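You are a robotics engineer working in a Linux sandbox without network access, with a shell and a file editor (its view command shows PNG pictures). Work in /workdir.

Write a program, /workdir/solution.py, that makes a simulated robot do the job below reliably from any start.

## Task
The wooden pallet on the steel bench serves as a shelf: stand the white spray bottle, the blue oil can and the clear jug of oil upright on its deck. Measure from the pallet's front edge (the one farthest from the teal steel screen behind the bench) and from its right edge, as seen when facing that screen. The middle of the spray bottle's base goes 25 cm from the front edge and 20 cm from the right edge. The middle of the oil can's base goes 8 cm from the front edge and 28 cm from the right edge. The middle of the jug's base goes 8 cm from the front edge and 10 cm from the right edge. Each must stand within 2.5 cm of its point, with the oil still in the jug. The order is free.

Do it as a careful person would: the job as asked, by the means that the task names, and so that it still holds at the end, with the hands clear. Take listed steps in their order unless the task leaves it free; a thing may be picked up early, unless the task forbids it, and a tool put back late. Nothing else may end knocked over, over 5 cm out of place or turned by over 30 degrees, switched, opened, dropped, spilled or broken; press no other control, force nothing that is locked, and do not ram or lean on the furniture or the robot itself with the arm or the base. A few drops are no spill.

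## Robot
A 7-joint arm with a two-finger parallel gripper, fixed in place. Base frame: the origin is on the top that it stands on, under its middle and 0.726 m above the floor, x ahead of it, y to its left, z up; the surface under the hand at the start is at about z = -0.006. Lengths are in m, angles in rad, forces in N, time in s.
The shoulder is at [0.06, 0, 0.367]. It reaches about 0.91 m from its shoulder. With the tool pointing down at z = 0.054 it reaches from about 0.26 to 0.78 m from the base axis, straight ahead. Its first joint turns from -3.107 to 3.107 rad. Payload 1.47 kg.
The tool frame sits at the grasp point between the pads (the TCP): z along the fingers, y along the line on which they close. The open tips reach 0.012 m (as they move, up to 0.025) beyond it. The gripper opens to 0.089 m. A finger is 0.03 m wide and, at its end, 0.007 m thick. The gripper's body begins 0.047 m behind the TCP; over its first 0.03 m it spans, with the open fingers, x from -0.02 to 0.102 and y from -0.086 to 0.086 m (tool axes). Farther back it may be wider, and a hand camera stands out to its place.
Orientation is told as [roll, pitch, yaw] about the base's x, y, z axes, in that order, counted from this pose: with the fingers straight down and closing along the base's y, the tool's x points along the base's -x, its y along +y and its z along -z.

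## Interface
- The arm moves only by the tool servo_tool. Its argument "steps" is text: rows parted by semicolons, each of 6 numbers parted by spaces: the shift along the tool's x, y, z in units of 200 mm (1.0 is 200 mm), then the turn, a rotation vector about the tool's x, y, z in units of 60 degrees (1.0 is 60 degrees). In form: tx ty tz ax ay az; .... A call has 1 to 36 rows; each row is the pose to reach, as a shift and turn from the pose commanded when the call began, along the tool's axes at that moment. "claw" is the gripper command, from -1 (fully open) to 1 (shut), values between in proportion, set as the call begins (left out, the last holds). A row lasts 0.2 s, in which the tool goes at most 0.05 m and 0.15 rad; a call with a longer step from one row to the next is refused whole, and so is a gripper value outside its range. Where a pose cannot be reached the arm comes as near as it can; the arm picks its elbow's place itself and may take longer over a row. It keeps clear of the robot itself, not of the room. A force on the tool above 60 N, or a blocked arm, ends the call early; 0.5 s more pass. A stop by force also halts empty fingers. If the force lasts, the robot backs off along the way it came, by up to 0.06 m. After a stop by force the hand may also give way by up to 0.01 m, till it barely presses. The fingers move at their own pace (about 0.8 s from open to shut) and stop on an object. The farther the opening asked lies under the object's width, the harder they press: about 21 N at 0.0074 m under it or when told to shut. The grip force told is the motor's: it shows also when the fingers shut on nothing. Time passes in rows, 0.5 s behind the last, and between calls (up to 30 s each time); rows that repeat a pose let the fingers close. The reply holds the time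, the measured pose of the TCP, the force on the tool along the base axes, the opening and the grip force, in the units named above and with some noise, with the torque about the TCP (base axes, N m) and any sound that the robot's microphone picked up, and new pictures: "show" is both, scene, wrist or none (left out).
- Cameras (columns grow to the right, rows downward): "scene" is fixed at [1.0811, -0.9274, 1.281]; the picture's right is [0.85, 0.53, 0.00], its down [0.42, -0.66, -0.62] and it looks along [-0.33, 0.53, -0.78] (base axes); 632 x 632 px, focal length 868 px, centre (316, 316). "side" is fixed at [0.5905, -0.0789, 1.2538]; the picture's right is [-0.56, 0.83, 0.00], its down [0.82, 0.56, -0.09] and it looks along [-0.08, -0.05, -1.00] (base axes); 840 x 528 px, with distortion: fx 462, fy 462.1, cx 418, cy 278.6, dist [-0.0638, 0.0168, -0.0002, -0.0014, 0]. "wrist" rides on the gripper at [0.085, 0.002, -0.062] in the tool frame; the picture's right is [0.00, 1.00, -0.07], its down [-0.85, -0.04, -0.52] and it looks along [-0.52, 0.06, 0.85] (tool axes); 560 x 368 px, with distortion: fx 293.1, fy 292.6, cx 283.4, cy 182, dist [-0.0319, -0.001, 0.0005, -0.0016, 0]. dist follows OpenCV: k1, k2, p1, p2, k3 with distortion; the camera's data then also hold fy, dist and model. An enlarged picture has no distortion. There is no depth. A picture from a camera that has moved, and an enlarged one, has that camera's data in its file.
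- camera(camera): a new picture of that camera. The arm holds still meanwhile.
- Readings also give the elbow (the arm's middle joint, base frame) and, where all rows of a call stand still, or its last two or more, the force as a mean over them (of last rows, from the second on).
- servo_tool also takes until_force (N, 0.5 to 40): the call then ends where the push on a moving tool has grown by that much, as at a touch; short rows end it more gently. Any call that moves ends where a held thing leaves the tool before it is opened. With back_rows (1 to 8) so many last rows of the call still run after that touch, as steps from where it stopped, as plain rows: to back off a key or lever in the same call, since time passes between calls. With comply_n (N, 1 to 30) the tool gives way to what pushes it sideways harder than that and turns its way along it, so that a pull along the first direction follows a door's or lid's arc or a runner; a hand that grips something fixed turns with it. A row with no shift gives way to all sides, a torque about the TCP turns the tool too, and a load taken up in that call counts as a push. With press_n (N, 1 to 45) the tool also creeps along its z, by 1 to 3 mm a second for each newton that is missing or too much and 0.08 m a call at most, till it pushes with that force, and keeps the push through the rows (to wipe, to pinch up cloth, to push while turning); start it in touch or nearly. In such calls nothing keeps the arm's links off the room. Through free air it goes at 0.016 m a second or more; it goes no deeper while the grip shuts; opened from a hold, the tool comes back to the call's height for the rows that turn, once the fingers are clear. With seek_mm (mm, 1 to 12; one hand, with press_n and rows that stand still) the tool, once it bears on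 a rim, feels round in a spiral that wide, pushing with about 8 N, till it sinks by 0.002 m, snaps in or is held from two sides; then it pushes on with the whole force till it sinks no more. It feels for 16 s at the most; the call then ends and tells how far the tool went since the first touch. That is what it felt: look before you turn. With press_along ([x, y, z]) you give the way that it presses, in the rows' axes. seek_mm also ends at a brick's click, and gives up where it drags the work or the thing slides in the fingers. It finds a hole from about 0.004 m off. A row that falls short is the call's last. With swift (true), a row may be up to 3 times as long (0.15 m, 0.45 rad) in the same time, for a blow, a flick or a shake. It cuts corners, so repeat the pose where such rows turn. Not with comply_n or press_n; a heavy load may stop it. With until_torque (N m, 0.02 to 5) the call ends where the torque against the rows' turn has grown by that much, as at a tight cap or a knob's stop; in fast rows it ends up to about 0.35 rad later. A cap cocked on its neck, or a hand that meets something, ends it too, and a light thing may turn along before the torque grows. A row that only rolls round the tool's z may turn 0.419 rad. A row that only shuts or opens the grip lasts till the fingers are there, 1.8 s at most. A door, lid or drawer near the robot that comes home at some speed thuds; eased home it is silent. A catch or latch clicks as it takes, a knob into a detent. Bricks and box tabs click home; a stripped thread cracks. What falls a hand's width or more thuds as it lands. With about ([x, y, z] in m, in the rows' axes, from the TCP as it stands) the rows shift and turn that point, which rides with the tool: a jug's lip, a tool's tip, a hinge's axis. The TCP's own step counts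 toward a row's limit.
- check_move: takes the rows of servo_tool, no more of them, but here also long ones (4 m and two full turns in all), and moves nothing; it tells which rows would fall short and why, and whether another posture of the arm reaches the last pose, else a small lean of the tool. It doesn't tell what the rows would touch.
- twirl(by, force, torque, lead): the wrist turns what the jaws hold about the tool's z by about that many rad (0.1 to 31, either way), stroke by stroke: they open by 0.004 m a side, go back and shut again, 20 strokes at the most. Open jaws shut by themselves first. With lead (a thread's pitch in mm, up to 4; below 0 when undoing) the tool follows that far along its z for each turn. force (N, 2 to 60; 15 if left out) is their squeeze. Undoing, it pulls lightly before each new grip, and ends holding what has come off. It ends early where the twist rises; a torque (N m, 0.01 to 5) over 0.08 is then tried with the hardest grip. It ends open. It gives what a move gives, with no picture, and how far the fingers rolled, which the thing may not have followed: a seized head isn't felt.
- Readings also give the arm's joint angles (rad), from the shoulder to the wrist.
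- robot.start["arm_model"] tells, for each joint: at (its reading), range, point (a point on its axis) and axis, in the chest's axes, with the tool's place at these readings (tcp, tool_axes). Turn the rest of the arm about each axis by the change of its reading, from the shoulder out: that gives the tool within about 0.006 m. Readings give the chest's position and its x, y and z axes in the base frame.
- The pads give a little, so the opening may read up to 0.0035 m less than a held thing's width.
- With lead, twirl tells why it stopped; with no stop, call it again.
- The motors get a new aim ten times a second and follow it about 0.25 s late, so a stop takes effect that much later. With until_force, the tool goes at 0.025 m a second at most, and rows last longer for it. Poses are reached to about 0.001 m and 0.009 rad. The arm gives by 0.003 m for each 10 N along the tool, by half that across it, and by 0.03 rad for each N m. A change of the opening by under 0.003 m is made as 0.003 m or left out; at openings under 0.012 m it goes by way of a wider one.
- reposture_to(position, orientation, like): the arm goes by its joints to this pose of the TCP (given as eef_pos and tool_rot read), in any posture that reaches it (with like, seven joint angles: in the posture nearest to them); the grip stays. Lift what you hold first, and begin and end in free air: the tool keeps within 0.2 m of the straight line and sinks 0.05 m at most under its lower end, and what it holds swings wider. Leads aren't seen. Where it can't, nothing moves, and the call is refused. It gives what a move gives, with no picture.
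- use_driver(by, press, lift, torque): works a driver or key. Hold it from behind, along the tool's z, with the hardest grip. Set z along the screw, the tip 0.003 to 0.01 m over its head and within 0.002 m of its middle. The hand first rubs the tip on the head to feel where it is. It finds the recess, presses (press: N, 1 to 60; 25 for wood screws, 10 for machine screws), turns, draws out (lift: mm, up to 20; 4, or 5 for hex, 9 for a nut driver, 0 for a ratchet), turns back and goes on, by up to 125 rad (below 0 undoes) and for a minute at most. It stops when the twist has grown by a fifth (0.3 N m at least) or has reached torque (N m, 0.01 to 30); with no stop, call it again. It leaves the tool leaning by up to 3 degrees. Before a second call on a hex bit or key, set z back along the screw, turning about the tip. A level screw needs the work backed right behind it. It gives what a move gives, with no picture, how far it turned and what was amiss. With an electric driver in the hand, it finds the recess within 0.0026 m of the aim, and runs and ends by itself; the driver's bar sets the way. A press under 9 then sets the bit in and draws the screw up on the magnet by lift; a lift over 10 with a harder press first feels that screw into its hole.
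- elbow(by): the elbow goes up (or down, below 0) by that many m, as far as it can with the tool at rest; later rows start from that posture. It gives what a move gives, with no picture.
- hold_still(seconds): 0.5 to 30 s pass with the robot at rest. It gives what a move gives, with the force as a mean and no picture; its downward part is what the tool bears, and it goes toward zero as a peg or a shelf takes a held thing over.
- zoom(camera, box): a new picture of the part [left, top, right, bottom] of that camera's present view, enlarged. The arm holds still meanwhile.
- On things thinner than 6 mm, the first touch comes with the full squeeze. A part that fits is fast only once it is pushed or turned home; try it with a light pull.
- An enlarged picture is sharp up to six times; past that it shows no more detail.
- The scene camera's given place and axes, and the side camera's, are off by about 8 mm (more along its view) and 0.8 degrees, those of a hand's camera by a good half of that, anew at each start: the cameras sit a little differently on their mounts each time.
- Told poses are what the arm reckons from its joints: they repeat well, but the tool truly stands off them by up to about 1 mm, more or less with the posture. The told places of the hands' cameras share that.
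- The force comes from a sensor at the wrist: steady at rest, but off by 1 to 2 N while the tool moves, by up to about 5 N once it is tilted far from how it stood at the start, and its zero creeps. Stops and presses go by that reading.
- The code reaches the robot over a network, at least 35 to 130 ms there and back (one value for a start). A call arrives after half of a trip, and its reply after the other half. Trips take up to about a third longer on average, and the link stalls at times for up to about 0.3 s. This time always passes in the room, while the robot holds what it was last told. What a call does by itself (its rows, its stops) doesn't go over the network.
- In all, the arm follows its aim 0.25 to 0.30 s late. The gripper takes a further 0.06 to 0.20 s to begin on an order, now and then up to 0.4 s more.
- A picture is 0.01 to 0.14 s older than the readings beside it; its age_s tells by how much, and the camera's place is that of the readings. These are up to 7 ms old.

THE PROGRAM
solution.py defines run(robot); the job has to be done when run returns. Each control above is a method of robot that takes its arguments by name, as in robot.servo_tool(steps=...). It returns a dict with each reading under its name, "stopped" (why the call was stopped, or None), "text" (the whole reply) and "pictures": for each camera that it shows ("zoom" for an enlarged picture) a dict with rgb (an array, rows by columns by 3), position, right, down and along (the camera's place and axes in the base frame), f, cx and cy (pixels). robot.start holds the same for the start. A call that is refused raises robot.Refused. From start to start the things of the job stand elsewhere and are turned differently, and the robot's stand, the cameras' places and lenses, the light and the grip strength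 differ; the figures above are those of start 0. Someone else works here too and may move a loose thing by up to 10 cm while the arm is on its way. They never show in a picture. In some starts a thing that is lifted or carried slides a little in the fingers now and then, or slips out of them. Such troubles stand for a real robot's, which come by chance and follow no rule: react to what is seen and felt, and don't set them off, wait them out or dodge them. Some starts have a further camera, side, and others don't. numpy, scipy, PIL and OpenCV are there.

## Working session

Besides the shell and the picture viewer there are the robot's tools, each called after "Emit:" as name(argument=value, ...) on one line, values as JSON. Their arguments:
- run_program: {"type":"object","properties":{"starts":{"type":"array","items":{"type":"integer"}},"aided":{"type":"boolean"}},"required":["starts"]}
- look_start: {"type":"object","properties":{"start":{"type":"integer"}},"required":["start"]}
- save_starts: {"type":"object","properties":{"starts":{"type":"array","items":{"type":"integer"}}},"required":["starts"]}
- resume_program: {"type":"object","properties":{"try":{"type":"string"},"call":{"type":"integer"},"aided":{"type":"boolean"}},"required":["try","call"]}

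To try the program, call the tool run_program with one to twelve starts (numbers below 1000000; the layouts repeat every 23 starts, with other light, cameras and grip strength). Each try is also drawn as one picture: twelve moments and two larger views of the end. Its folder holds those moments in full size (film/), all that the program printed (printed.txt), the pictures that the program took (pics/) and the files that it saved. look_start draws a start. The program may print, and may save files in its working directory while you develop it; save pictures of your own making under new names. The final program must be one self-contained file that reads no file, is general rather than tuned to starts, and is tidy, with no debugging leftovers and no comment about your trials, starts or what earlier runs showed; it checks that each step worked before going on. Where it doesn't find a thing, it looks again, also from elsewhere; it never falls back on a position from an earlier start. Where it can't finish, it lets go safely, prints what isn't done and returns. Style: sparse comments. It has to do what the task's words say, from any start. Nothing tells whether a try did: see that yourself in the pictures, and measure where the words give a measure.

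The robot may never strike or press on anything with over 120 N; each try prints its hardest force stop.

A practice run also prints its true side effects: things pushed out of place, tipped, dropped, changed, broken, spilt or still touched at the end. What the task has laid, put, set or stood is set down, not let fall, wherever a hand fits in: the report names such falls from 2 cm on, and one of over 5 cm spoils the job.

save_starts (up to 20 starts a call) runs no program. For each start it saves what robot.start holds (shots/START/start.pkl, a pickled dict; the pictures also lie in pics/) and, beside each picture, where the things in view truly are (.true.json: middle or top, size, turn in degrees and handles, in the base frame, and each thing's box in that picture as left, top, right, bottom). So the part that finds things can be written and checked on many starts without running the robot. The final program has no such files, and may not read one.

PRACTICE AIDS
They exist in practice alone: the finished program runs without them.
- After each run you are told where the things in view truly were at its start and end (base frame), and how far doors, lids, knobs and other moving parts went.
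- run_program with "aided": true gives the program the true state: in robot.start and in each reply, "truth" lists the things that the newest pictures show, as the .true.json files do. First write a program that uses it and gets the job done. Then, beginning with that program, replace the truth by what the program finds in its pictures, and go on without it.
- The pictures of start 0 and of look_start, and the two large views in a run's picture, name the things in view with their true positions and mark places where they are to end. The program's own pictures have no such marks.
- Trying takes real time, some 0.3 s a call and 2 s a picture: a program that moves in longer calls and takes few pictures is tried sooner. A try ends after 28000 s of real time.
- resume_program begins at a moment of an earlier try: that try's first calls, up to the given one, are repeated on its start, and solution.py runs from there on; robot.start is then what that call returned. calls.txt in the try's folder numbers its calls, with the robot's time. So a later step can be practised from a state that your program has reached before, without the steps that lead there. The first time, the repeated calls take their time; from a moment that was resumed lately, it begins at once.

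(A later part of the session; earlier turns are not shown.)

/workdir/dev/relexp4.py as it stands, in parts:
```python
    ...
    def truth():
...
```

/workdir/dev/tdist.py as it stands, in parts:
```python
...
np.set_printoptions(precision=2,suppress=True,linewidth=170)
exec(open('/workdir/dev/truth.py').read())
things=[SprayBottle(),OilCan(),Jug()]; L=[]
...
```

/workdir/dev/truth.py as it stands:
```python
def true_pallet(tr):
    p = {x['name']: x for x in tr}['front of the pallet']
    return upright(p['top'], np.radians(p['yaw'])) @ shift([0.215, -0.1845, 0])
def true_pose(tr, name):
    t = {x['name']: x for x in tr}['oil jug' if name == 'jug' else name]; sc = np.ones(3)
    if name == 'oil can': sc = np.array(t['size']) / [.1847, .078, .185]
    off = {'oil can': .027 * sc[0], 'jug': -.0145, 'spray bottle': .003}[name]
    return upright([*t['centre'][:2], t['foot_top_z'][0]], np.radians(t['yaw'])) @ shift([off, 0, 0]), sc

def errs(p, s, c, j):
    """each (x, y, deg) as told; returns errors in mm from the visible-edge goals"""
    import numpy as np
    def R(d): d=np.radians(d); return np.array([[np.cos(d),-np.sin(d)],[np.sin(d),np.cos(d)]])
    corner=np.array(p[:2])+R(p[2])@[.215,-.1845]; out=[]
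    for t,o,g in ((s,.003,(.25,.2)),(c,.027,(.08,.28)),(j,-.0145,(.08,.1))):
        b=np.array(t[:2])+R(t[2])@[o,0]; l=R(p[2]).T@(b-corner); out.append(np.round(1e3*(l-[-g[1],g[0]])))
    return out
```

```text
The oil can stands 1 mm from its point.
The jug stands 3 mm from its point.

start 359091: the program ran to its end; ended at 274 s after 136 calls; force stops 0; side effects: none; picture: runs/042_start359091/film.png
truly, at the start (base frame, m): spray bottle middle [0.437, 0.369, 0.131], turned -126.0 degrees; front of the pallet top [0.801, 0.238, 0.127], turned -131.0 degrees; oil can middle [0.599, 0.58, 0.09], turned -46.0 degrees; oil jug middle [0.341, 0.071, 0.069], turned -137.0 degrees; spray bottle trigger middle [0.458, 0.399, 0.222], turned to -0.0 degrees (shut 0.0, open 20.0)
truly, at the end (base frame, m): spray bottle middle [0.841, 0.186, 0.261], turned -142.0 degrees; front of the pallet top [0.801, 0.238, 0.127], turned -131.0 degrees; oil can middle [0.752, 0.381, 0.22], turned -64.0 degrees; oil jug middle [0.633, 0.21, 0.199], turned -133.0 degrees; spray bottle trigger middle [0.87, 0.208, 0.352], turned to -0.0 degrees (shut 0.0, open 20.0); lined carton right flap middle [0.95, 0.356, 0.234], turned to 256.0 degrees (shut 0.0, open 256.0); lined carton near flap middle [0.859, 0.612, 0.272], turned to 186.0 degrees (shut 0.0, open 186.0); paper wrapper middle [0.891, 0.488, 0.162], its own corners [[0.873, 0.442, 0.163], [0.924, 0.521, 0.163], [0.91, 0.535, 0.156], [0.853, 0.457, 0.156]], 29% lying open; paper wrapper middle [0.878, 0.498, 0.142], its own corners [[0.896, 0.543, 0.146], [0.843, 0.465, 0.146], [0.862, 0.45, 0.135], [0.916, 0.529, 0.136]], 30% lying open; paper wrapper middle [0.916, 0.471, 0.163], its own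 corners [[0.935, 0.516, 0.167], [0.882, 0.438, 0.167], [0.897, 0.425, 0.154], [0.954, 0.502, 0.154]], 28% lying open; paper wrapper middle [0.906, 0.478, 0.142], its own corners [[0.888, 0.431, 0.146], [0.942, 0.51, 0.146], [0.923, 0.525, 0.134], [0.869, 0.446, 0.136]], 29% lying open; paper wrapper middle [0.929, 0.462, 0.142], its own corners [[0.947, 0.508, 0.146], [0.893, 0.429, 0.146], [0.912, 0.414, 0.135], [0.966, 0.493, 0.137]], 28% lying open; paper wrapper middle [0.966, 0.435, 0.162], its own corners [[0.948, 0.389, 0.164], [0.999, 0.468, 0.164], [0.984, 0.481, 0.157], [0.928, 0.404, 0.157]], 28% lying open; paper wrapper middle [0.955, 0.443, 0.142], its own corners [[0.936, 0.397, 0.148], [0.99, 0.476, 0.147], [0.973, 0.489, 0.134], [0.918, 0.41, 0.135]], 29% lying open; loose paper wrapper middle [0.679, 0.464, 0.006], its own corners [[0.692, 0.512, 0.001], [0.645, 0.428, 0.0], [0.675, 0.411, -0.003], [0.722, 0.495, -0.001]], 38% lying open; paper wrapper middle [0.991, 0.418, 0.162], its own corners [[1.009, 0.464, 0.166], [0.957, 0.385, 0.165], [0.972, 0.372, 0.152], [1.029, 0.448, 0.154]], 29% lying open
truly, parts that move: spray bottle trigger turns from 0 (shut) to 20 (open) degrees: -0 at the start, -0 to -0 on the way, -0 at the end; flapped carton left flap turns from 0 (shut) to 130 (open) degrees: 130 at the start, 130 to 130 on the way, 130 at the end; flapped carton right flap turns from 0 (shut) to 178 (open) degrees: 178 at the start, 178 to 178 on the way, 178 at the end; flapped carton near flap turns from 0 (shut) to 186 (open) degrees: 186 at the start, 186 to 186 on the way, 186 at the end; lined carton right flap turns from 0 (shut) to 256 (open) degrees: 256 at the start, 256 to 256 on the way, 256 at the end; lined carton near flap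 turns from 0 (shut) to 186 (open) degrees: 186 at the start, 186 to 186 on the way, 186 at the end; small carton near flap turns from 0 (shut) to 172 (open) degrees: 172 at the start, 172 to 172 on the way, 172 at the end
The spray bottle stands 0 mm from its point.
The oil can stands 0 mm from its point.
The jug stands 2 mm from its point.

start 450276: the program ran to its end; ended at 367 s after 190 calls; force stops 0; side effects: none; picture: runs/042_start450276/film.png
truly, at the start (base frame, m): spray bottle middle [0.358, 0.137, 0.126], turned 179.0 degrees; front of the pallet top [0.689, -0.38, 0.121], turned 180.0 degrees; oil can middle [0.717, 0.028, 0.085], turned -88.0 degrees; oil jug middle [0.242, 0.008, 0.063], turned -178.0 degrees; flapped carton left flap middle [0.133, -0.418, 0.119], turned to 130.0 degrees (shut 0.0, open 130.0); rusty steel sleeve middle [0.282, -0.373, 0.083], turned 147.0 degrees; steel sleeve middle [0.331, -0.364, 0.081], turned 134.0 degrees; crumpled plastic bag middle [0.02, -0.415, 0.113]; steel sleeve middle [0.271, -0.342, 0.057], turned -8.0 degrees; steel sleeve middle [0.301, -0.347, 0.058], turned -61.0 degrees; steel sleeve middle [0.36, -0.408, 0.071], turned -163.0 degrees; steel sleeve middle [0.231, -0.485, 0.054], turned -95.0 degrees; steel sleeve middle [0.278, -0.451, 0.05], turned -102.0 degrees; steel sleeve middle [0.255, -0.424, 0.043], turned -94.0 degrees; steel sleeve middle [0.341, -0.361, 0.059], turned -90.0 degrees; steel sleeve middle [0.289, -0.495, 0.056], turned -114.0 degrees
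truly, at the end (base frame, m): spray bottle middle [0.673, -0.448, 0.256], turned 145.0 degrees; front of the pallet top [0.689, -0.38, 0.121], turned 180.0 degrees; oil can middle [0.768, -0.253, 0.215], turned -122.0 degrees; oil jug middle [0.559, -0.269, 0.193], turned 162.0 degrees; spray bottle trigger middle [0.703, -0.469, 0.346], turned to -0.0 degrees (shut 0.0, open 20.0); lined carton right flap middle [0.876, -0.416, 0.228], turned to 256.0 degrees (shut 0.0, open 256.0); lined carton near flap middle [1.009, -0.179, 0.266], turned to 186.0 degrees (shut 0.0, open 186.0); paper wrapper middle [0.937, -0.285, 0.156], its own corners [[0.89, -0.302, 0.158], [0.983, -0.288, 0.158], [0.985, -0.269, 0.15], [0.889, -0.276, 0.15]], 29% lying open; paper wrapper middle [0.936, -0.269, 0.136], its own corners [[0.982, -0.253, 0.14], [0.888, -0.264, 0.14], [0.889, -0.288, 0.129], [0.985, -0.277, 0.13]], 30% lying open; paper wrapper middle [0.94, -0.315, 0.157], its own corners [[0.987, -0.3, 0.161], [0.893, -0.311, 0.161], [0.893, -0.331, 0.149], [0.988, -0.323, 0.148]], 28% lying open; paper wrapper middle [0.939, -0.303, 0.136], its own corners [[0.892, -0.32, 0.14], [0.987, -0.309, 0.14], [0.986, -0.285, 0.128], [0.89, -0.296, 0.131]], 29% lying open; paper wrapper middle [0.942, -0.33, 0.136], its own corners [[0.989, -0.314, 0.14], [0.894, -0.325, 0.14], [0.895, -0.349, 0.129], [0.99, -0.338, 0.131]], 28% lying open; paper wrapper middle [0.946, -0.376, 0.156], its own corners [[0.899, -0.393, 0.159], [0.992, -0.379, 0.158], [0.993, -0.36, 0.151], [0.897, -0.368, 0.151]], 28% lying open; paper wrapper middle [0.945, -0.363, 0.136], its own corners [[0.898, -0.379, 0.142], [0.993, -0.367, 0.141], [0.992, -0.346, 0.129], [0.896, -0.356, 0.129]], 29% lying open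; loose paper wrapper middle [0.786, -0.152, 0.001], its own corners [[0.816, -0.113, -0.005], [0.742, -0.174, -0.005], [0.762, -0.2, -0.009], [0.838, -0.139, -0.008]], 38% lying open; paper wrapper middle [0.949, -0.406, 0.156], its own corners [[0.996, -0.39, 0.16], [0.902, -0.402, 0.159], [0.902, -0.422, 0.146], [0.997, -0.415, 0.148]], 29% lying open
truly, parts that move: flapped carton left flap turns from 0 (shut) to 130 (open) degrees: 130 at the start, 130 to 130 on the way, 130 at the end; spray bottle trigger turns from 0 (shut) to 20 (open) degrees: -0 at the start, -0 to -0 on the way, -0 at the end; lined carton right flap turns from 0 (shut) to 256 (open) degrees: 256 at the start, 256 to 256 on the way, 256 at the end; lined carton near flap turns from 0 (shut) to 186 (open) degrees: 186 at the start, 186 to 186 on the way, 186 at the end; flapped carton near flap turns from 0 (shut) to 186 (open) degrees: 186 at the start, 186 to 186 on the way, 186 at the end
oil can: it left the hand
The spray bottle stands 2 mm from its point.
The oil can stands 1 mm from its point.
The jug stands 2 mm from its point.

start 760225: the program ran to its end; ended at 365 s after 171 calls; force stops 0; side effects: none; picture: runs/042_start760225/film.png
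truly, at the start (base frame, m): spray bottle middle [0.531, 0.063, 0.13], turned 179.0 degrees; front of the pallet top [0.854, -0.343, 0.125], turned -179.0 degrees; oil can middle [0.674, 0.072, 0.085], turned -93.0 degrees; oil jug middle [0.343, -0.072, 0.068], turned 179.0 degrees; flapped carton left flap middle [0.3, -0.396, 0.124], turned to 130.0 degrees (shut 0.0, open 130.0); crumpled plastic bag middle [0.187, -0.395, 0.118]; rusty steel sleeve middle [0.476, -0.301, 0.088], turned 157.0 degrees; flapped carton near flap middle [0.208, -0.241, 0.089], turned to 186.0 degrees (shut 0.0, open 186.0); steel sleeve middle [0.523, -0.284, 0.086], turned 143.0 degrees; steel sleeve middle [0.459, -0.272, 0.062], turned 2.0 degrees; steel sleeve middle [0.443, -0.419, 0.058], turned -86.0 degrees
truly, at the end (base frame, m): spray bottle middle [0.841, -0.408, 0.26], turned -156.0 degrees; front of the pallet top [0.854, -0.343, 0.125], turned -179.0 degrees; oil can middle [0.931, -0.214, 0.215], turned -125.0 degrees; oil jug middle [0.724, -0.25, 0.198], turned -141.0 degrees; spray bottle trigger middle [0.875, -0.393, 0.351], turned to -0.0 degrees (shut 0.0, open 20.0); lined carton right flap middle [1.042, -0.374, 0.233], turned to 256.0 degrees (shut 0.0, open 256.0); paper wrapper middle [1.099, -0.241, 0.161], its own corners [[1.053, -0.259, 0.162], [1.146, -0.243, 0.162], [1.147, -0.224, 0.155], [1.051, -0.233, 0.155]], 29% lying open; lined carton near flap middle [1.169, -0.133, 0.27], turned to 186.0 degrees (shut 0.0, open 186.0); paper wrapper middle [1.104, -0.271, 0.162], its own corners [[1.15, -0.254, 0.166], [1.056, -0.268, 0.166], [1.057, -0.288, 0.153], [1.152, -0.278, 0.153]], 28% lying open; paper wrapper middle [1.106, -0.286,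 0.141], its own corners [[1.152, -0.268, 0.145], [1.057, -0.282, 0.145], [1.059, -0.306, 0.134], [1.154, -0.293, 0.135]], 28% lying open; paper wrapper middle [1.111, -0.332, 0.161], its own corners [[1.065, -0.35, 0.163], [1.157, -0.334, 0.163], [1.158, -0.314, 0.156], [1.062, -0.325, 0.156]], 28% lying open; paper wrapper middle [1.109, -0.319, 0.141], its own corners [[1.063, -0.336, 0.147], [1.157, -0.322, 0.146], [1.156, -0.301, 0.133], [1.061, -0.313, 0.134]], 29% lying open; loose paper wrapper middle [0.939, -0.1, 0.005], its own corners [[0.983, -0.077, 0.0], [0.889, -0.099, -0.001], [0.897, -0.133, -0.004], [0.991, -0.111, -0.002]], 38% lying open; paper wrapper middle [1.115, -0.362, 0.161], its own corners [[1.162, -0.344, 0.165], [1.068, -0.359, 0.164], [1.068, -0.379, 0.151], [1.163, -0.369, 0.153]], 29% lying open; paper wrapper middle [1.117, -0.38, 0.141], its own corners [[1.071, -0.397, 0.146], [1.165, -0.383, 0.146], [1.163, -0.362, 0.133], [1.068, -0.375, 0.134]], 28% lying open; paper wrapper middle [1.201, -0.256, 0.162], its own corners [[1.247, -0.241, 0.168], [1.153, -0.255, 0.167], [1.154, -0.272, 0.151], [1.25, -0.261, 0.154]], 28% lying open
truly, parts that move: flapped carton left flap turns from 0 (shut) to 130 (open) degrees: 130 at the start, 130 to 130 on the way, 130 at the end; flapped carton near flap turns from 0 (shut) to 186 (open) degrees: 186 at the start, 186 to 186 on the way, 186 at the end; spray bottle trigger turns from 0 (shut) to 20 (open) degrees: -0 at the start, -0 to -0 on the way, -0 at the end; lined carton near flap turns from 0 (shut) to 186 (open) degrees: 186 at the start, 186 to 186 on the way, 186 at the end; lined carton right flap turns from 0 (shut) to 256 (open) degrees: 256 at the start, 256 to 256 on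 the way, 256 at the end
The spray bottle stands 1 mm from its point.
The oil can stands 2 mm from its point.
The jug stands 1 mm from its point.

start 13839: the program ran to its end; ended at 277 s after 138 calls; force stops 0; side effects: none; picture: runs/042_start13839/film.png
truly, at the start (base frame, m): spray bottle middle [0.427, 0.145, 0.134], turned -138.0 degrees; front of the pallet top [0.79, 0.166, 0.129], turned -135.0 degrees; oil can middle [0.553, 0.591, 0.092], turned -46.0 degrees; oil jug middle [0.299, 0.193, 0.072], turned -136.0 degrees; spray bottle trigger middle [0.455, 0.169, 0.225], turned to -0.0 degrees (shut 0.0, open 20.0); steel sleeve middle [0.552, -0.033, 0.069], turned 37.0 degrees; steel sleeve middle [0.548, -0.06, 0.075], turned -16.0 degrees; steel sleeve middle [0.525, -0.114, 0.09], turned 179.0 degrees; steel sleeve middle [0.45, -0.086, 0.053], turned 42.0 degrees; steel sleeve middle [0.502, -0.075, 0.05], turned -143.0 degrees; rusty steel sleeve middle [0.497, -0.155, 0.092], turned -168.0 degrees; steel sleeve middle [0.492, -0.123, 0.066], turned -17.0 degrees; steel sleeve middle [0.53, -0.105, 0.068], turned -45.0 degrees; steel sleeve middle [0.467, -0.141, 0.066], turned 37.0 degrees; steel sleeve middle [0.552, -0.063, 0.047], turned -37.0 degrees; steel sleeve middle [0.486, -0.099, 0.038], turned -53.0 degrees
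truly, at the end (base frame, m): spray bottle middle [0.826, 0.109, 0.264], turned 178.0 degrees; front of the pallet top [0.79, 0.166, 0.129], turned -135.0 degrees; oil can middle [0.75, 0.313, 0.222], turned -71.0 degrees; oil jug middle [0.62, 0.158, 0.202], turned -161.0 degrees; spray bottle trigger middle [0.863, 0.108, 0.355], turned to -0.0 degrees (shut 0.0, open 20.0); lined carton right flap middle [0.947, 0.274, 0.237], turned to 256.0 degrees (shut 0.0, open 256.0); paper wrapper middle [0.896, 0.409, 0.165], its own corners [[0.875, 0.364, 0.166], [0.931, 0.44, 0.166], [0.918, 0.454, 0.159], [0.856, 0.381, 0.159]], 29% lying open; lined carton near flap middle [0.871, 0.535, 0.274], turned to 186.0 degrees (shut 0.0, open 186.0); paper wrapper middle [0.884, 0.42, 0.145], its own corners [[0.905, 0.464, 0.149], [0.846, 0.389, 0.148], [0.864, 0.373, 0.138], [0.924, 0.449, 0.139]], 30% lying open; paper wrapper middle [0.92, 0.391, 0.166], its own corners [[0.942, 0.435, 0.17], [0.884, 0.359, 0.17], [0.898, 0.346, 0.157], [0.959, 0.419, 0.157]], 28% lying open; paper wrapper middle [0.91, 0.398, 0.145], its own corners [[0.889, 0.353, 0.149], [0.948, 0.428, 0.149], [0.93, 0.444, 0.137], [0.871, 0.368, 0.139]], 29% lying open; paper wrapper middle [0.932, 0.381, 0.145], its own corners [[0.953, 0.426, 0.149], [0.894, 0.35, 0.149], [0.912, 0.334, 0.138], [0.971, 0.41, 0.139]], 28% lying open; paper wrapper middle [0.967, 0.351, 0.165], its own corners [[0.946, 0.306, 0.167], [1.002, 0.382, 0.167], [0.989, 0.397, 0.16], [0.927, 0.323, 0.16]], 28% lying open; paper wrapper middle [0.957, 0.36, 0.145], its own corners [[0.935, 0.315, 0.151], [0.994, 0.391, 0.15], [0.978, 0.405, 0.137], [0.918, 0.33, 0.138]], 29% lying open; loose paper wrapper middle [0.682, 0.399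, 0.009], its own corners [[0.699, 0.446, 0.004], [0.646, 0.365, 0.003], [0.675, 0.347, 0.0], [0.728, 0.427, 0.002]], 38% lying open; paper wrapper middle [0.991, 0.333, 0.165], its own corners [[1.012, 0.377, 0.169], [0.955, 0.302, 0.168], [0.969, 0.288, 0.155], [1.031, 0.361, 0.157]], 29% lying open
truly, parts that move: spray bottle trigger turns from 0 (shut) to 20 (open) degrees: -0 at the start, -0 to -0 on the way, -0 at the end; flapped carton left flap turns from 0 (shut) to 130 (open) degrees: 130 at the start, 130 to 130 on the way, 130 at the end; flapped carton right flap turns from 0 (shut) to 178 (open) degrees: 178 at the start, 178 to 178 on the way, 178 at the end; lined carton right flap turns from 0 (shut) to 256 (open) degrees: 256 at the start, 256 to 256 on the way, 256 at the end; lined carton near flap turns from 0 (shut) to 186 (open) degrees: 186 at the start, 186 to 186 on the way, 186 at the end
The spray bottle stands 1 mm from its point.
The oil can stands 1 mm from its point.
The jug stands 4 mm from its point.

start 135007: the program ran to its end; ended at 377 s after 194 calls; force stops 0; side effects: none; picture: runs/042_start135007/film.png
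truly, at the start (base frame, m): spray bottle middle [0.652, 0.285, 0.129], turned -138.0 degrees; front of the pallet top [0.867, 0.179, 0.124], turned -139.0 degrees; oil can middle [0.598, 0.567, 0.082], turned -47.0 degrees; oil jug middle [0.337, 0.094, 0.066], turned -142.0 degrees; flapped carton left flap middle [0.475, -0.217, 0.122], turned to 130.0 degrees (shut 0.0, open 130.0); crumpled plastic bag middle [0.387, -0.289, 0.116]; flapped carton near flap middle [0.305, -0.157, 0.087], turned to 186.0 degrees (shut 0.0, open 186.0); rusty steel sleeve middle [0.563, -0.038, 0.086], turned -169.0 degrees
truly, at the end (base frame, m): spray bottle middle [0.899, 0.121, 0.259], turned -123.0 degrees; front of the pallet top [0.867, 0.179, 0.124], turned -139.0 degrees; oil can middle [0.849, 0.273, 0.212], turned 96.0 degrees; oil jug middle [0.697, 0.17, 0.196], turned -137.0 degrees; spray bottle trigger middle [0.919, 0.151, 0.349], turned to -0.0 degrees (shut 0.0, open 20.0); lined carton right flap middle [1.031, 0.275, 0.231], turned to 256.0 degrees (shut 0.0, open 256.0); paper wrapper middle [0.99, 0.414, 0.159], its own corners [[0.966, 0.371, 0.161], [1.027, 0.442, 0.16], [1.015, 0.458, 0.153], [0.948, 0.389, 0.153]], 29% lying open; paper wrapper middle [1.012, 0.394, 0.16], its own corners [[1.037, 0.436, 0.164], [0.974, 0.365, 0.164], [0.987, 0.35, 0.152], [1.054, 0.419, 0.151]], 28% lying open; lined carton near flap middle [0.974, 0.541, 0.269], turned to 186.0 degrees (shut 0.0, open 186.0); paper wrapper middle [1.023, 0.383, 0.139], its own corners [[1.047, 0.426, 0.143], [0.984, 0.355, 0.143], [1.0, 0.338, 0.132], [1.065, 0.409, 0.134]], 28% lying open; paper wrapper middle [1.057, 0.351, 0.159], its own corners [[1.033, 0.308, 0.161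], [1.093, 0.38, 0.161], [1.081, 0.395, 0.154], [1.015, 0.326, 0.154]], 28% lying open; paper wrapper middle [1.047, 0.361, 0.139], its own corners [[1.022, 0.318, 0.145], [1.086, 0.389, 0.144], [1.071, 0.404, 0.132], [1.006, 0.333, 0.132]], 29% lying open; loose paper wrapper middle [0.816, 0.397, 0.004], its own corners [[0.826, 0.445, -0.003], [0.789, 0.356, -0.003], [0.817, 0.344, -0.006], [0.855, 0.432, -0.006]], 38% lying open; paper wrapper middle [1.079, 0.331, 0.159], its own corners [[1.104, 0.374, 0.163], [1.041, 0.303, 0.162], [1.054, 0.288, 0.149], [1.121, 0.356, 0.151]], 29% lying open; paper wrapper middle [1.092, 0.318, 0.139], its own corners [[1.067, 0.276, 0.144], [1.131, 0.347, 0.144], [1.116, 0.362, 0.131], [1.051, 0.291, 0.132]], 28% lying open; steel sleeve middle [1.078, 0.466, 0.161], turned -133.0 degrees
truly, parts that move: flapped carton left flap turns from 0 (shut) to 130 (open) degrees: 130 at the start, 130 to 130 on the way, 130 at the end; flapped carton near flap turns from 0 (shut) to 186 (open) degrees: 186 at the start, 186 to 186 on the way, 186 at the end; spray bottle trigger turns from 0 (shut) to 20 (open) degrees: -0 at the start, -0 to -0 on the way, -0 at the end; lined carton near flap turns from 0 (shut) to 186 (open) degrees: 186 at the start, 186 to 186 on the way, 186 at the end; lined carton right flap turns from 0 (shut) to 256 (open) degrees: 256 at the start, 256 to 256 on the way, 256 at the end
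oil can: it left the hand
The spray bottle stands 0 mm from its point.
The oil can stands 0 mm from its point.
The jug stands 3 mm from its point.

start 696255: the program ran to its end; ended at 285 s after 148 calls; force stops 0; side effects: none; picture: runs/042_start696255/film.png
truly, at the start (base frame, m): spray bottle middle [0.2, 0.364, 0.129], turned -137.0 degrees; front of the pallet top [0.769, 0.252, 0.124], turned -133.0 degrees; oil can middle [0.495, 0.559, 0.086], turned -37.0 degrees; oil jug middle [0.349, 0.171, 0.067], turned -139.0 degrees; flapped carton left flap middle [0.421, -0.183, 0.123], turned to 130.0 degrees (shut 0.0, open 130.0); steel sleeve middle [0.488, -0.025, 0.085], turned -142.0 degrees; rusty steel sleeve middle [0.493, -0.074, 0.087], turned -128.0 degrees; steel sleeve middle [0.472, 0.031, 0.07], turned 23.0 degrees; steel sleeve middle [0.457, 0.055, 0.064], turned 76.0 degrees; steel sleeve middle [0.469, -0.053, 0.061], turned 23.0 degrees; flapped carton near flap middle [0.246, -0.141, 0.088], turned to 186.0 degrees (shut 0.0, open 186.0); steel sleeve middle [0.486, -0.015, 0.063], turned -6.0 degrees; steel sleeve middle [0.413, -0.05, 0.048], turned 81.0 degrees; steel sleeve middle [0.461, -0.083, 0.06], turned 76.0 degrees; steel sleeve middle [0.536, -0.001, 0.075], turned -79.0 degrees; steel sleeve middle [0.446, -0.01, 0.045], turned -104.0 degrees
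truly, at the end (base frame, m): spray bottle middle [0.807, 0.197, 0.259], turned 168.0 degrees; front of the pallet top [0.769, 0.252, 0.124], turned -133.0 degrees; oil can middle [0.726, 0.397, 0.216], turned -73.0 degrees; oil jug middle [0.6, 0.232, 0.197], turned -145.0 degrees; lined carton near flap middle [0.837, 0.624, 0.269], turned to 186.0 degrees (shut 0.0, open 186.0); lined carton right flap middle [0.921, 0.366, 0.231], turned to 256.0 degrees (shut 0.0, open 256.0); paper wrapper middle [0.866, 0.5, 0.16], its own corners [[0.847, 0.454, 0.161], [0.9, 0.532, 0.161], [0.886, 0.546, 0.154], [0.827, 0.47, 0.154]], 29% lying open; spray bottle trigger middle [0.843, 0.19, 0.35], turned to -0.0 degrees (shut 0.0, open 20.0); paper wrapper middle [0.853, 0.51, 0.14], its own corners [[0.872, 0.555, 0.144], [0.817, 0.478, 0.143], [0.835, 0.463, 0.133], [0.892, 0.54, 0.134]], 30% lying open; paper wrapper middle [0.89, 0.482, 0.16], its own corners [[0.91, 0.527, 0.165], [0.855, 0.45, 0.165], [0.87, 0.436, 0.152], [0.929, 0.512, 0.152]], 28% lying open; paper wrapper middle [0.903, 0.473, 0.14], its own corners [[0.922, 0.518, 0.144], [0.866, 0.441, 0.144], [0.884, 0.426, 0.133], [0.941, 0.503, 0.134]], 28% lying open; paper wrapper middle [0.939, 0.444, 0.16], its own corners [[0.92, 0.399, 0.162], [0.973, 0.477, 0.162], [0.959, 0.491, 0.155], [0.9, 0.414, 0.154]], 28% lying open; paper wrapper middle [0.928, 0.453, 0.14], its own corners [[0.909, 0.407, 0.145], [0.964, 0.485, 0.145], [0.948, 0.499, 0.132], [0.891, 0.421, 0.133]], 29% lying open; paper wrapper middle [0.963, 0.427, 0.16], its own corners [[0.983, 0.472, 0.164], [0.929, 0.395, 0.163], [0.943, 0.381, 0.15], [1.002, 0.456, 0.152]], 29% lying open; loose paper wrapper middle [0.653, 0.482, 0.004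], its own corners [[0.667, 0.53, -0.001], [0.618, 0.447, -0.002], [0.648, 0.429, -0.006], [0.697, 0.512, -0.003]], 38% lying open; paper wrapper middle [0.913, 0.591, 0.14], its own corners [[0.931, 0.637, 0.142], [0.876, 0.56, 0.142], [0.896, 0.543, 0.133], [0.952, 0.622, 0.137]], 29% lying open
truly, parts that move: flapped carton left flap turns from 0 (shut) to 130 (open) degrees: 130 at the start, 130 to 130 on the way, 130 at the end; flapped carton near flap turns from 0 (shut) to 186 (open) degrees: 186 at the start, 186 to 186 on the way, 186 at the end; spray bottle trigger turns from 0 (shut) to 20 (open) degrees: -0 at the start, -0 to -0 on the way, -0 at the end; lined carton right flap turns from 0 (shut) to 256 (open) degrees: 256 at the start, 256 to 256 on the way, 256 at the end; lined carton near flap turns from 0 (shut) to 186 (open) degrees: 186 at the start, 186 to 186 on the way, 186 at the end
The spray bottle stands 3 mm from its point.
The oil can stands 1 mm from its point.
The jug stands 2 mm from its point.

start 426184: the program ran to its end; ended at 492 s after 226 calls; force stops 0; side effects: none; picture: runs/042_start426184/film.png
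truly, at the start (base frame, m): spray bottle middle [0.181, -0.162, 0.131], turned -97.0 degrees; front of the pallet top [0.408, -0.063, 0.126], turned -97.0 degrees; oil can middle [0.075, 0.356, 0.083], turned -2.0 degrees; oil jug middle [0.04, -0.405, 0.069], turned -97.0 degrees; steel sleeve middle [0.336, -0.431, 0.087], turned -130.0 degrees; rusty steel sleeve middle [0.351, -0.478, 0.089], turned -116.0 degrees; spray bottle trigger middle [0.185, -0.126, 0.221], turned to -0.0 degrees (shut 0.0, open 20.0); steel sleeve middle [0.377, -0.397, 0.077], turned -67.0 degrees; steel sleeve middle [0.308, -0.38, 0.071], turned 35.0 degrees; flapped carton left flap middle [0.386, -0.62, 0.125], turned to 130.0 degrees (shut 0.0, open 130.0); steel sleeve middle [0.332, -0.422, 0.064], turned 7.0 degrees; steel sleeve middle [0.289, -0.359, 0.066], turned 89.0 degrees; steel sleeve middle [0.323, -0.462, 0.063], turned 35.0 degrees; steel sleeve middle [0.322, -0.494, 0.062], turned 89.0 degrees; steel sleeve middle [0.383, -0.372, 0.062], turned 14.0 degrees; steel sleeve middle [0.415, -0.421, 0.061], turned -85.0 degrees
truly, at the end (base frame, m): spray bottle middle [0.471, -0.083, 0.261], turned -55.0 degrees; front of the pallet top [0.408, -0.063, 0.126], turned -97.0 degrees; oil can middle [0.287, 0.021, 0.213], turned -29.0 degrees; oil jug middle [0.305, -0.166, 0.199], turned 6.0 degrees; spray bottle trigger middle [0.45, -0.053, 0.351], turned to -0.0 degrees (shut 0.0, open 20.0); lined carton right flap middle [0.464, 0.119, 0.233], turned to 256.0 degrees (shut 0.0, open 256.0); paper wrapper middle [0.37, 0.194, 0.162], its own corners [[0.36, 0.242, 0.167], [0.361, 0.147, 0.167], [0.381, 0.145, 0.154], [0.384, 0.241, 0.154]], 28% lying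 open; paper wrapper middle [0.34, 0.194, 0.162], its own corners [[0.352, 0.145, 0.163], [0.348, 0.24, 0.163], [0.329, 0.243, 0.156], [0.326, 0.147, 0.156]], 29% lying open; paper wrapper middle [0.432, 0.193, 0.162], its own corners [[0.444, 0.144, 0.164], [0.44, 0.238, 0.164], [0.421, 0.241, 0.157], [0.418, 0.145, 0.156]], 28% lying open; lined carton near flap middle [0.243, 0.277, 0.271], turned to 186.0 degrees (shut 0.0, open 186.0); paper wrapper middle [0.358, 0.194, 0.141], its own corners [[0.37, 0.145, 0.146], [0.369, 0.241, 0.146], [0.345, 0.242, 0.134], [0.346, 0.146, 0.136]], 29% lying open; paper wrapper middle [0.462, 0.193, 0.162], its own corners [[0.451, 0.241, 0.165], [0.453, 0.146, 0.164], [0.473, 0.144, 0.152], [0.476, 0.239, 0.153]], 29% lying open; paper wrapper middle [0.386, 0.194, 0.141], its own corners [[0.374, 0.242, 0.146], [0.375, 0.146, 0.146], [0.399, 0.145, 0.134], [0.399, 0.241, 0.136]], 28% lying open; paper wrapper middle [0.324, 0.194, 0.141], its own corners [[0.313, 0.242, 0.146], [0.314, 0.147, 0.145], [0.338, 0.146, 0.135], [0.337, 0.242, 0.136]], 30% lying open; paper wrapper middle [0.419, 0.193, 0.142], its own corners [[0.429, 0.145, 0.147], [0.428, 0.24, 0.147], [0.407, 0.241, 0.134], [0.407, 0.145, 0.134]], 29% lying open; plastic liner bag middle [0.45, 0.302, 0.28]
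truly, parts that move: spray bottle trigger turns from 0 (shut) to 20 (open) degrees: -0 at the start, -0 to -0 on the way, -0 at the end; flapped carton left flap turns from 0 (shut) to 130 (open) degrees: 130 at the start, 130 to 130 on the way, 130 at the end; lined carton right flap turns from 0 (shut) to 256 (open) degrees: 256 at the start, 256 to 256 on the way, 256 at the end; lined carton far flap turns from 0 (shut) to 152 (open) degrees: 152 at the start, 152 to 152 on the way, 152 at the end; lined carton left flap turns from 0 (shut) to 178 (open) degrees: 178 at the start, 178 to 178 on the way, 178 at the end; lined carton near flap turns from 0 (shut) to 186 (open) degrees: 186 at the start, 186 to 186 on the way, 186 at the end; flapped carton near flap turns from 0 (shut) to 186 (open) degrees: 186 at the start, 186 to 186 on the way, 186 at the end; waste carton right flap turns from 0 (shut) to 174 (open) degrees: 174 at the start, 174 to 174 on the way, 174 at the end
The spray bottle stands 2 mm from its point.
The oil can stands 5 mm from its point.
The jug stands 2 mm from its point.

start 620048: the program ran to its end; ended at 268 s after 135 calls; force stops 0; side effects: none; picture: runs/042_start620048/film.png
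truly, at the start (base frame, m): spray bottle middle [0.496, 0.336, 0.126], turned -140.0 degrees; front of the pallet top [0.789, 0.178, 0.121], turned -135.0 degrees; oil can middle [0.536, 0.583, 0.087], turned -49.0 degrees; oil jug middle [0.301, 0.392, 0.063], turned -137.0 degrees; spray bottle trigger middle [0.524, 0.36, 0.216], turned to -0.0 degrees (shut 0.0, open 20.0)
truly, at the end (base frame, m): spray bottle middle [0.825, 0.121, 0.256], turned 177.0 degrees; front of the pallet top [0.789, 0.178, 0.121], turned -135.0 degrees; oil can middle [0.753, 0.326, 0.217], turned -74.0 degrees; oil jug middle [0.619, 0.174, 0.193], turned 166.0 degrees; spray bottle trigger middle [0.862, 0.119, 0.346], turned to -0.0 degrees (shut 0.0, open 20.0); lined carton right flap middle [0.946, 0.285, 0.228], turned to 256.0 degrees (shut 0.0, open 256.0); paper wrapper middle [0.897, 0.42, 0.156], its own corners [[0.876, 0.376, 0.158], [0.932, 0.451, 0.158], [0.919, 0.466, 0.15], [0.856, 0.393, 0.15]], 29% lying open; lined carton near flap middle [0.873, 0.547, 0.266], turned to 186.0 degrees (shut 0.0, open 186.0); paper wrapper middle [0.884, 0.431, 0.136], its own corners [[0.906, 0.476, 0.14], [0.847, 0.401, 0.14], [0.865, 0.385, 0.129], [0.925, 0.46, 0.13]], 30% lying open; paper wrapper middle [0.92, 0.402, 0.157], its own corners [[0.943, 0.446, 0.161], [0.884, 0.371, 0.161], [0.898, 0.357, 0.149], [0.96, 0.43, 0.148]], 28% lying open; paper wrapper middle [0.911, 0.409, 0.136], its own corners [[0.889, 0.364, 0.14], [0.949, 0.439, 0.14], [0.931, 0.455, 0.128], [0.871, 0.38, 0.131]], 29% lying open; paper wrapper middle [0.932, 0.392, 0.136], its own corners [[0.954, 0.437, 0.14], [0.894, 0.362, 0.14], [0.912, 0.346, 0.129], [0.972, 0.421, 0.131]], 28%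 lying open; paper wrapper middle [0.967, 0.362, 0.156], its own corners [[0.946, 0.317, 0.159], [1.002, 0.393, 0.158], [0.989, 0.407, 0.151], [0.927, 0.334, 0.151]], 28% lying open; paper wrapper middle [0.957, 0.371, 0.136], its own corners [[0.935, 0.327, 0.142], [0.994, 0.402, 0.141], [0.979, 0.416, 0.129], [0.918, 0.341, 0.129]], 29% lying open; loose paper wrapper middle [0.683, 0.412, 0.0], its own corners [[0.7, 0.459, -0.005], [0.647, 0.379, -0.005], [0.676, 0.36, -0.009], [0.728, 0.44, -0.007]], 38% lying open; paper wrapper middle [0.991, 0.344, 0.156], its own corners [[1.013, 0.388, 0.16], [0.955, 0.313, 0.159], [0.969, 0.299, 0.146], [1.031, 0.371, 0.148]], 29% lying open
truly, parts that move: spray bottle trigger turns from 0 (shut) to 20 (open) degrees: -0 at the start, -0 to -0 on the way, -0 at the end; flapped carton left flap turns from 0 (shut) to 130 (open) degrees: 130 at the start, 130 to 130 on the way, 130 at the end; flapped carton right flap turns from 0 (shut) to 178 (open) degrees: 178 at the start, 178 to 178 on the way, 178 at the end; lined carton right flap turns from 0 (shut) to 256 (open) degrees: 256 at the start, 256 to 256 on the way, 256 at the end; lined carton near flap turns from 0 (shut) to 186 (open) degrees: 186 at the start, 186 to 186 on the way, 186 at the end
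The spray bottle stands 1 mm from its point.
The oil can stands 0 mm from its point.
The jug stands 1 mm from its point.
```

```bash
cd /workdir && cat > /tmp/c.py <<'E'
import numpy as np
exec(open('dev/truth.py').read())
D={897679:((.813,.173,-138),(.847,.115,-154),(.78,.32,-71),(.644,.168,-150)),
301309:((.852,.205,-137),(.887,.146,144),(.822,.352,-75),(.688,.195,-133)),
789393:((.816,.283,-134),(.851,.228,151),(.774,.429,-70),(.648,.269,-156)),
359091:((.801,.238,-131),(.841,.186,-142),(.752,.381,-64),(.633,.21,-133)),
450276:((.689,-.38,180),(.673,-.448,145),(.768,-.253,-122),(.559,-.269,162)),
760225:((.854,-.343,-179),(.841,-.408,-156),(.931,-.214,-125),(.724,-.25,-141)),
13839:((.79,.166,-135),(.826,.109,178),(.75,.313,-71),(.62,.158,-161)),
135007:((.867,.179,-139),(.899,.121,-123),(.849,.273,96),(.697,.17,-137)),
696255:((.769,.252,-133),(.807,.197,168),(.726,.397,-73),(.6,.232,-145)),
426184:((.408,-.063,-97),(.471,-.083,-55),(.287,.021,-29),(.305,-.166,6)),
620048:((.789,.178,-135),(.825,.121,177),(.753,.326,-74),(.619,.174,166))}
for k,v in D.items():
    e=errs(*v); print(k,[x.tolist() for x in e],'max %.0f'%max(np.linalg.norm(x) for x in e))
def R(d): d=np.radians(d); return np.array([[np.cos(d),-np.sin(d)],[np.sin(d),np.cos(d)]])
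W={620048:((.683,.412),(.7,.459),(.647,.379)),760225:((.939,-.1),(.983,-.077),(.889,-.099)),450276:((.786,-.152),(.816,-.113),(.742,-.174)),135007:((.816,.397),(.826,.445),(.789,.356))}
for k,(m,a,b) in W.items():
    p=D[k][0]; d=R(p[2]).T@np.subtract(a,b)
    print('wrapper',k,np.round(1e3*R(p[2]).T@np.subtract(m,p[:2])),round(np.degrees(np.arctan2(d[1],d[0]))))
E
python3 /tmp/c.py; for r in 450276 135007; do echo == $r; grep -n -i "left\|thud\|sound" runs/042_start$r/calls.txt | cut -c1-260 | head; done; head -5 runs/042_start450276/calls.txt | cut -c1-200; ls runs/042_start450276
```

```text
897679 [[1.0, -0.0], [2.0, -2.0], [-0.0, -2.0]] max 3
301309 [[0.0, -1.0], [-1.0, 0.0], [-3.0, -1.0]] max 3
789393 [[1.0, -5.0], [1.0, -3.0], [-2.0, -1.0]] max 5
359091 [[1.0, -2.0], [-0.0, -1.0], [2.0, -3.0]] max 4
450276 [[3.0, 1.0], [0.0, 0.0], [1.0, -2.0]] max 3
760225 [[2.0, 0.0], [2.0, -1.0], [2.0, 0.0]] max 2
13839 [[2.0, -2.0], [1.0, -3.0], [-2.0, -4.0]] max 4
135007 [[2.0, 0.0], [1.0, -0.0], [5.0, -1.0]] max 5
696255 [[1.0, -3.0], [2.0, -2.0], [1.0, -2.0]] max 3
426184 [[-1.0, 1.0], [6.0, -1.0], [3.0, 1.0]] max 6
620048 [[2.0, -2.0], [-1.0, -2.0], [1.0, -0.0]] max 3
wrapper 620048 [ -91. -240.] -169
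wrapper 760225 [ -89. -241.] -168
wrapper 450276 [ -97. -228.] -141
wrapper 135007 [-105. -198.] -154
== 450276
== 135007
1 5.6 s reposture_to
2 5.7 s camera
3 8.1 s reposture_to
4 8.2 s camera
5 10.6 s reposture_to
calls.txt
film
film.png
pics
printed.txt
solution.py
```

View /workdir/runs/042_start450276/film.png

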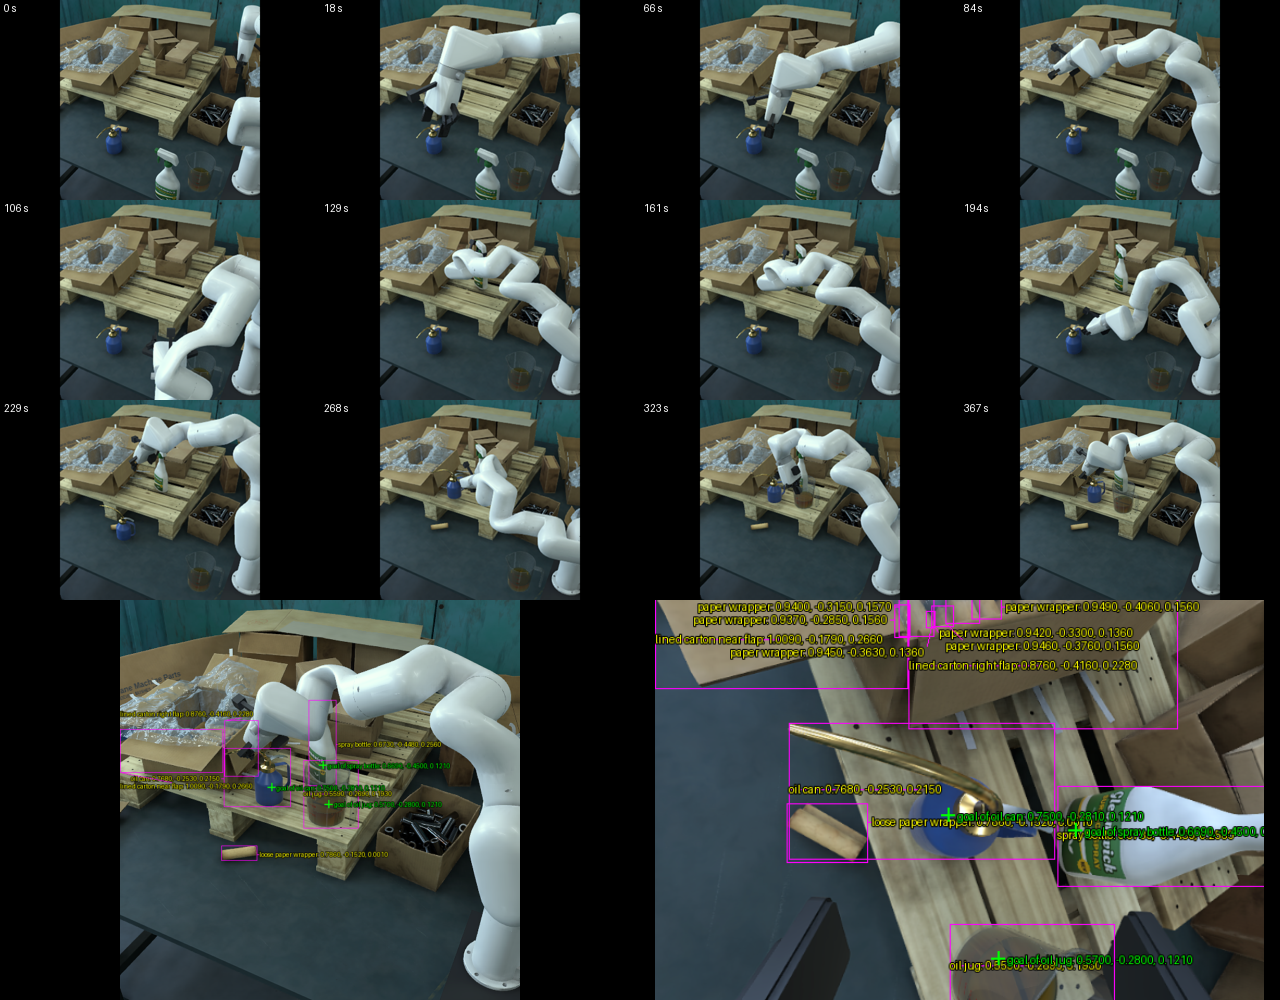

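View /workdir/runs/042_start135007/film.png

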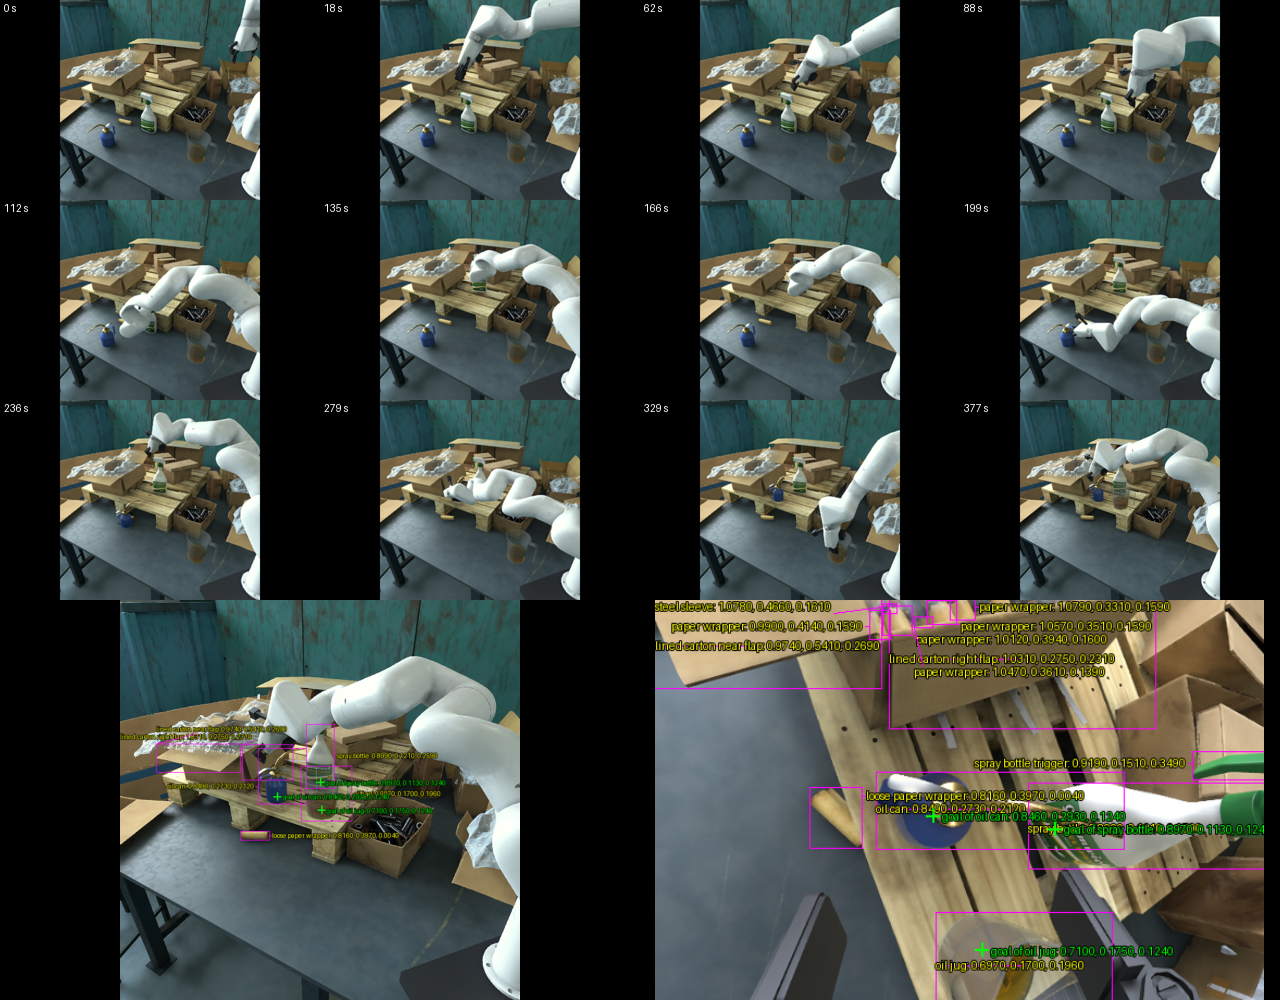

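```bash
cd /workdir && cp -r src dev/src_v042 && cp solution.py dev/solution_v042.py && cat dev/tmix.py && cat dev/cans.py | head -30; grep -l "left the hand" runs/03[0-9]*/printed.txt runs/04*/printed.txt | while read f; do echo $f $(grep "left the hand" $f | sort | uniq -c); done; ls -d runs/03[0-9]* runs/04* | wc -l
```

```text
import pickle,json,time,sys
exec(''.join(open(f).read() for f in sorted(__import__('glob').glob('/workdir/src/[a-g]*.py'))))
np.set_printoptions(precision=2,suppress=True,linewidth=190)
L=pickle.load(open('/workdir/dev/layouts.pkl','rb')); ch=Chain(pickle.load(open('/workdir/shots/0/start.pkl','rb')))
class A: chain=ch
def mix(seed):
    r=np.random.default_rng(seed); job=Job.__new__(Job); job.arm=A; job.things=job.bottle,job.can,job.jug=SprayBottle(),OilCan(),Jug(); job.failed_grasps=[]
    pal,ps=L[r.integers(23)]; ip=np.linalg.inv(pal)
    while 1:
        base=upright(origin(ip)+r.normal(0,[.02,.02,0]),yaw_of(np.linalg.inv(L[r.integers(23)][0]))+r.normal(0,.04))
        job.pallet=P=np.linalg.inv(base)
        for t,(p,sc) in zip(job.things,ps):
            a=r.uniform(0,7); t.pose=P@upright(origin(ip@p)+.11*np.sqrt(r.random())*np.array([np.cos(a),np.sin(a),0]),yaw_of(ip@p)+r.normal(0,.08)); t.scale=sc
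        ok=max(ch.distance(t.spot(P)) for t in job.things)<.9 and base[0,3]*0+box_gap(transform(base,np.array([[x,y,.05] for x in(-.13,.142) for y in (-.12,.222)])),[Room.DECK]).min()>0.0
        for t in job.things:
            sk=transform(t.pose,t.coarse_skin*t.scale); l=origin(base@t.pose)
            ok=ok and l[1]>-.335 and .19<ch.distance(origin(t.pose))<.94 and job.room(t).gap(sk,True).min()>.012 and box_gap(transform(base,sk),[Room.DECK]).min()>.006
        if ok: return job
def play(job,out):
    for n in range(10):
        todo=[t for t in job.things if t.miss(job.pallet)>.001]
        if not todo: return True
        for t in job.things: t.measured=True
        for t in todo:
            p=job.plan(t)
            if p: break
            out.append(t.name[:3]+':-')
        if not p: return False
        t.tries+=1; g=p.grasp; out.append('%s:%.1f%s%s'%(t.name[:3],p.cost,'' if g.firm else 'w','' if p.way is None else 'S' if p.thing is t else 'H'))
        if p.thing is not t:
            pl=nearer_places(p.room,t)[0]; t.pose=pl@turn(-1.2*UP); continue
        if p.way is not None: t.pose=p.way[-1]; continue
        tool=t.pose@g.pose; before=t.pose@shift(g.back_off)@g.pose
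        q,gap=p.room.follow(p.posture[None],line(ch.tool_pose(p.posture[None])[0],before)+line(before,tool),g.opening)
        c=plan_carry(p.room,t,q,[g],np.zeros(1))
        if not c: out.append('NOCARRY'); job.failed_grasps.append(g); continue
        t.pose=c.down@np.linalg.inv(g.pose)
    return False
if __name__=='__main__':
  for seed in eval(sys.argv[1]):
    job=mix(seed); ip=np.linalg.inv(job.pallet); out=[]; t0=time.time()
    d=' '.join(['base %s %.0f'%(origin(ip)[:2],np.degrees(yaw_of(ip)))]+['%s d%.2f'%(origin(ip@t.pose)[:2],ch.distance(origin(t.pose))) for t in job.things])
    ok=play(job,out); print(seed,'OK' if ok else 'FAIL',*out,'%.0fs'%(time.time()-t0),'' if ok else d,flush=True)
import glob,re,sys,numpy as np
def vec(s): return np.array([float(x) for x in re.split('[, ]+',s.strip()) if x])
for f in sorted(glob.glob('runs/%s/notes.txt'%sys.argv[1])):
    L=open(f).read().split('\n'); out=[]
    for l in L:
        m=re.search(r'plan (spray bottle|oil can|jug) #\d+ -> cost',l)
        if m:
            v=re.findall(r'\[([^\]]*)\]',l); g=vec(v[0]); n=m.group(1)[0]
            out.append(dict(k={'s':'B' if g[2]<.22 else 'Bhead','o':'Ch' if g[0]>.03 else 'Cs','j':'J'}[n]+'~'*('ASIDE' in l),ev='',p=[]))
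        elif out and re.search(r'carry \S.* servo',l): out[-1]['p'].append((float(l.split()[0]),vec(re.findall(r'\[([^\]]*)\]',l)[0])))
        elif out and 'left the hand' in l:
            p=out[-1]['p']; out[-1]['ev']+='!LOST(dz%.0f,t%.1f)'%((p[1][1]-p[0][1])[2]*1e3,p[1][0]-p[0][0])
        elif out and 'HEARD' in l: out[-1]['ev']+='!'+l.split()[-1]
    if any(o['ev'] or o['k'].startswith('Cs') for o in out):
        n=int(f.split('start')[1].split('/')[0]); print(f.split('/')[1],'L%d'%(n%23),' '.join(o['k']+o['ev'] for o in out if o['p']))
runs/037_start1029/printed.txt 3 oil can: it left the hand
runs/037_start2319/printed.txt 1 oil can: it left the hand
runs/042_start135007/printed.txt 1 oil can: it left the hand
runs/042_start450276/printed.txt 1 oil can: it left the hand
39
```

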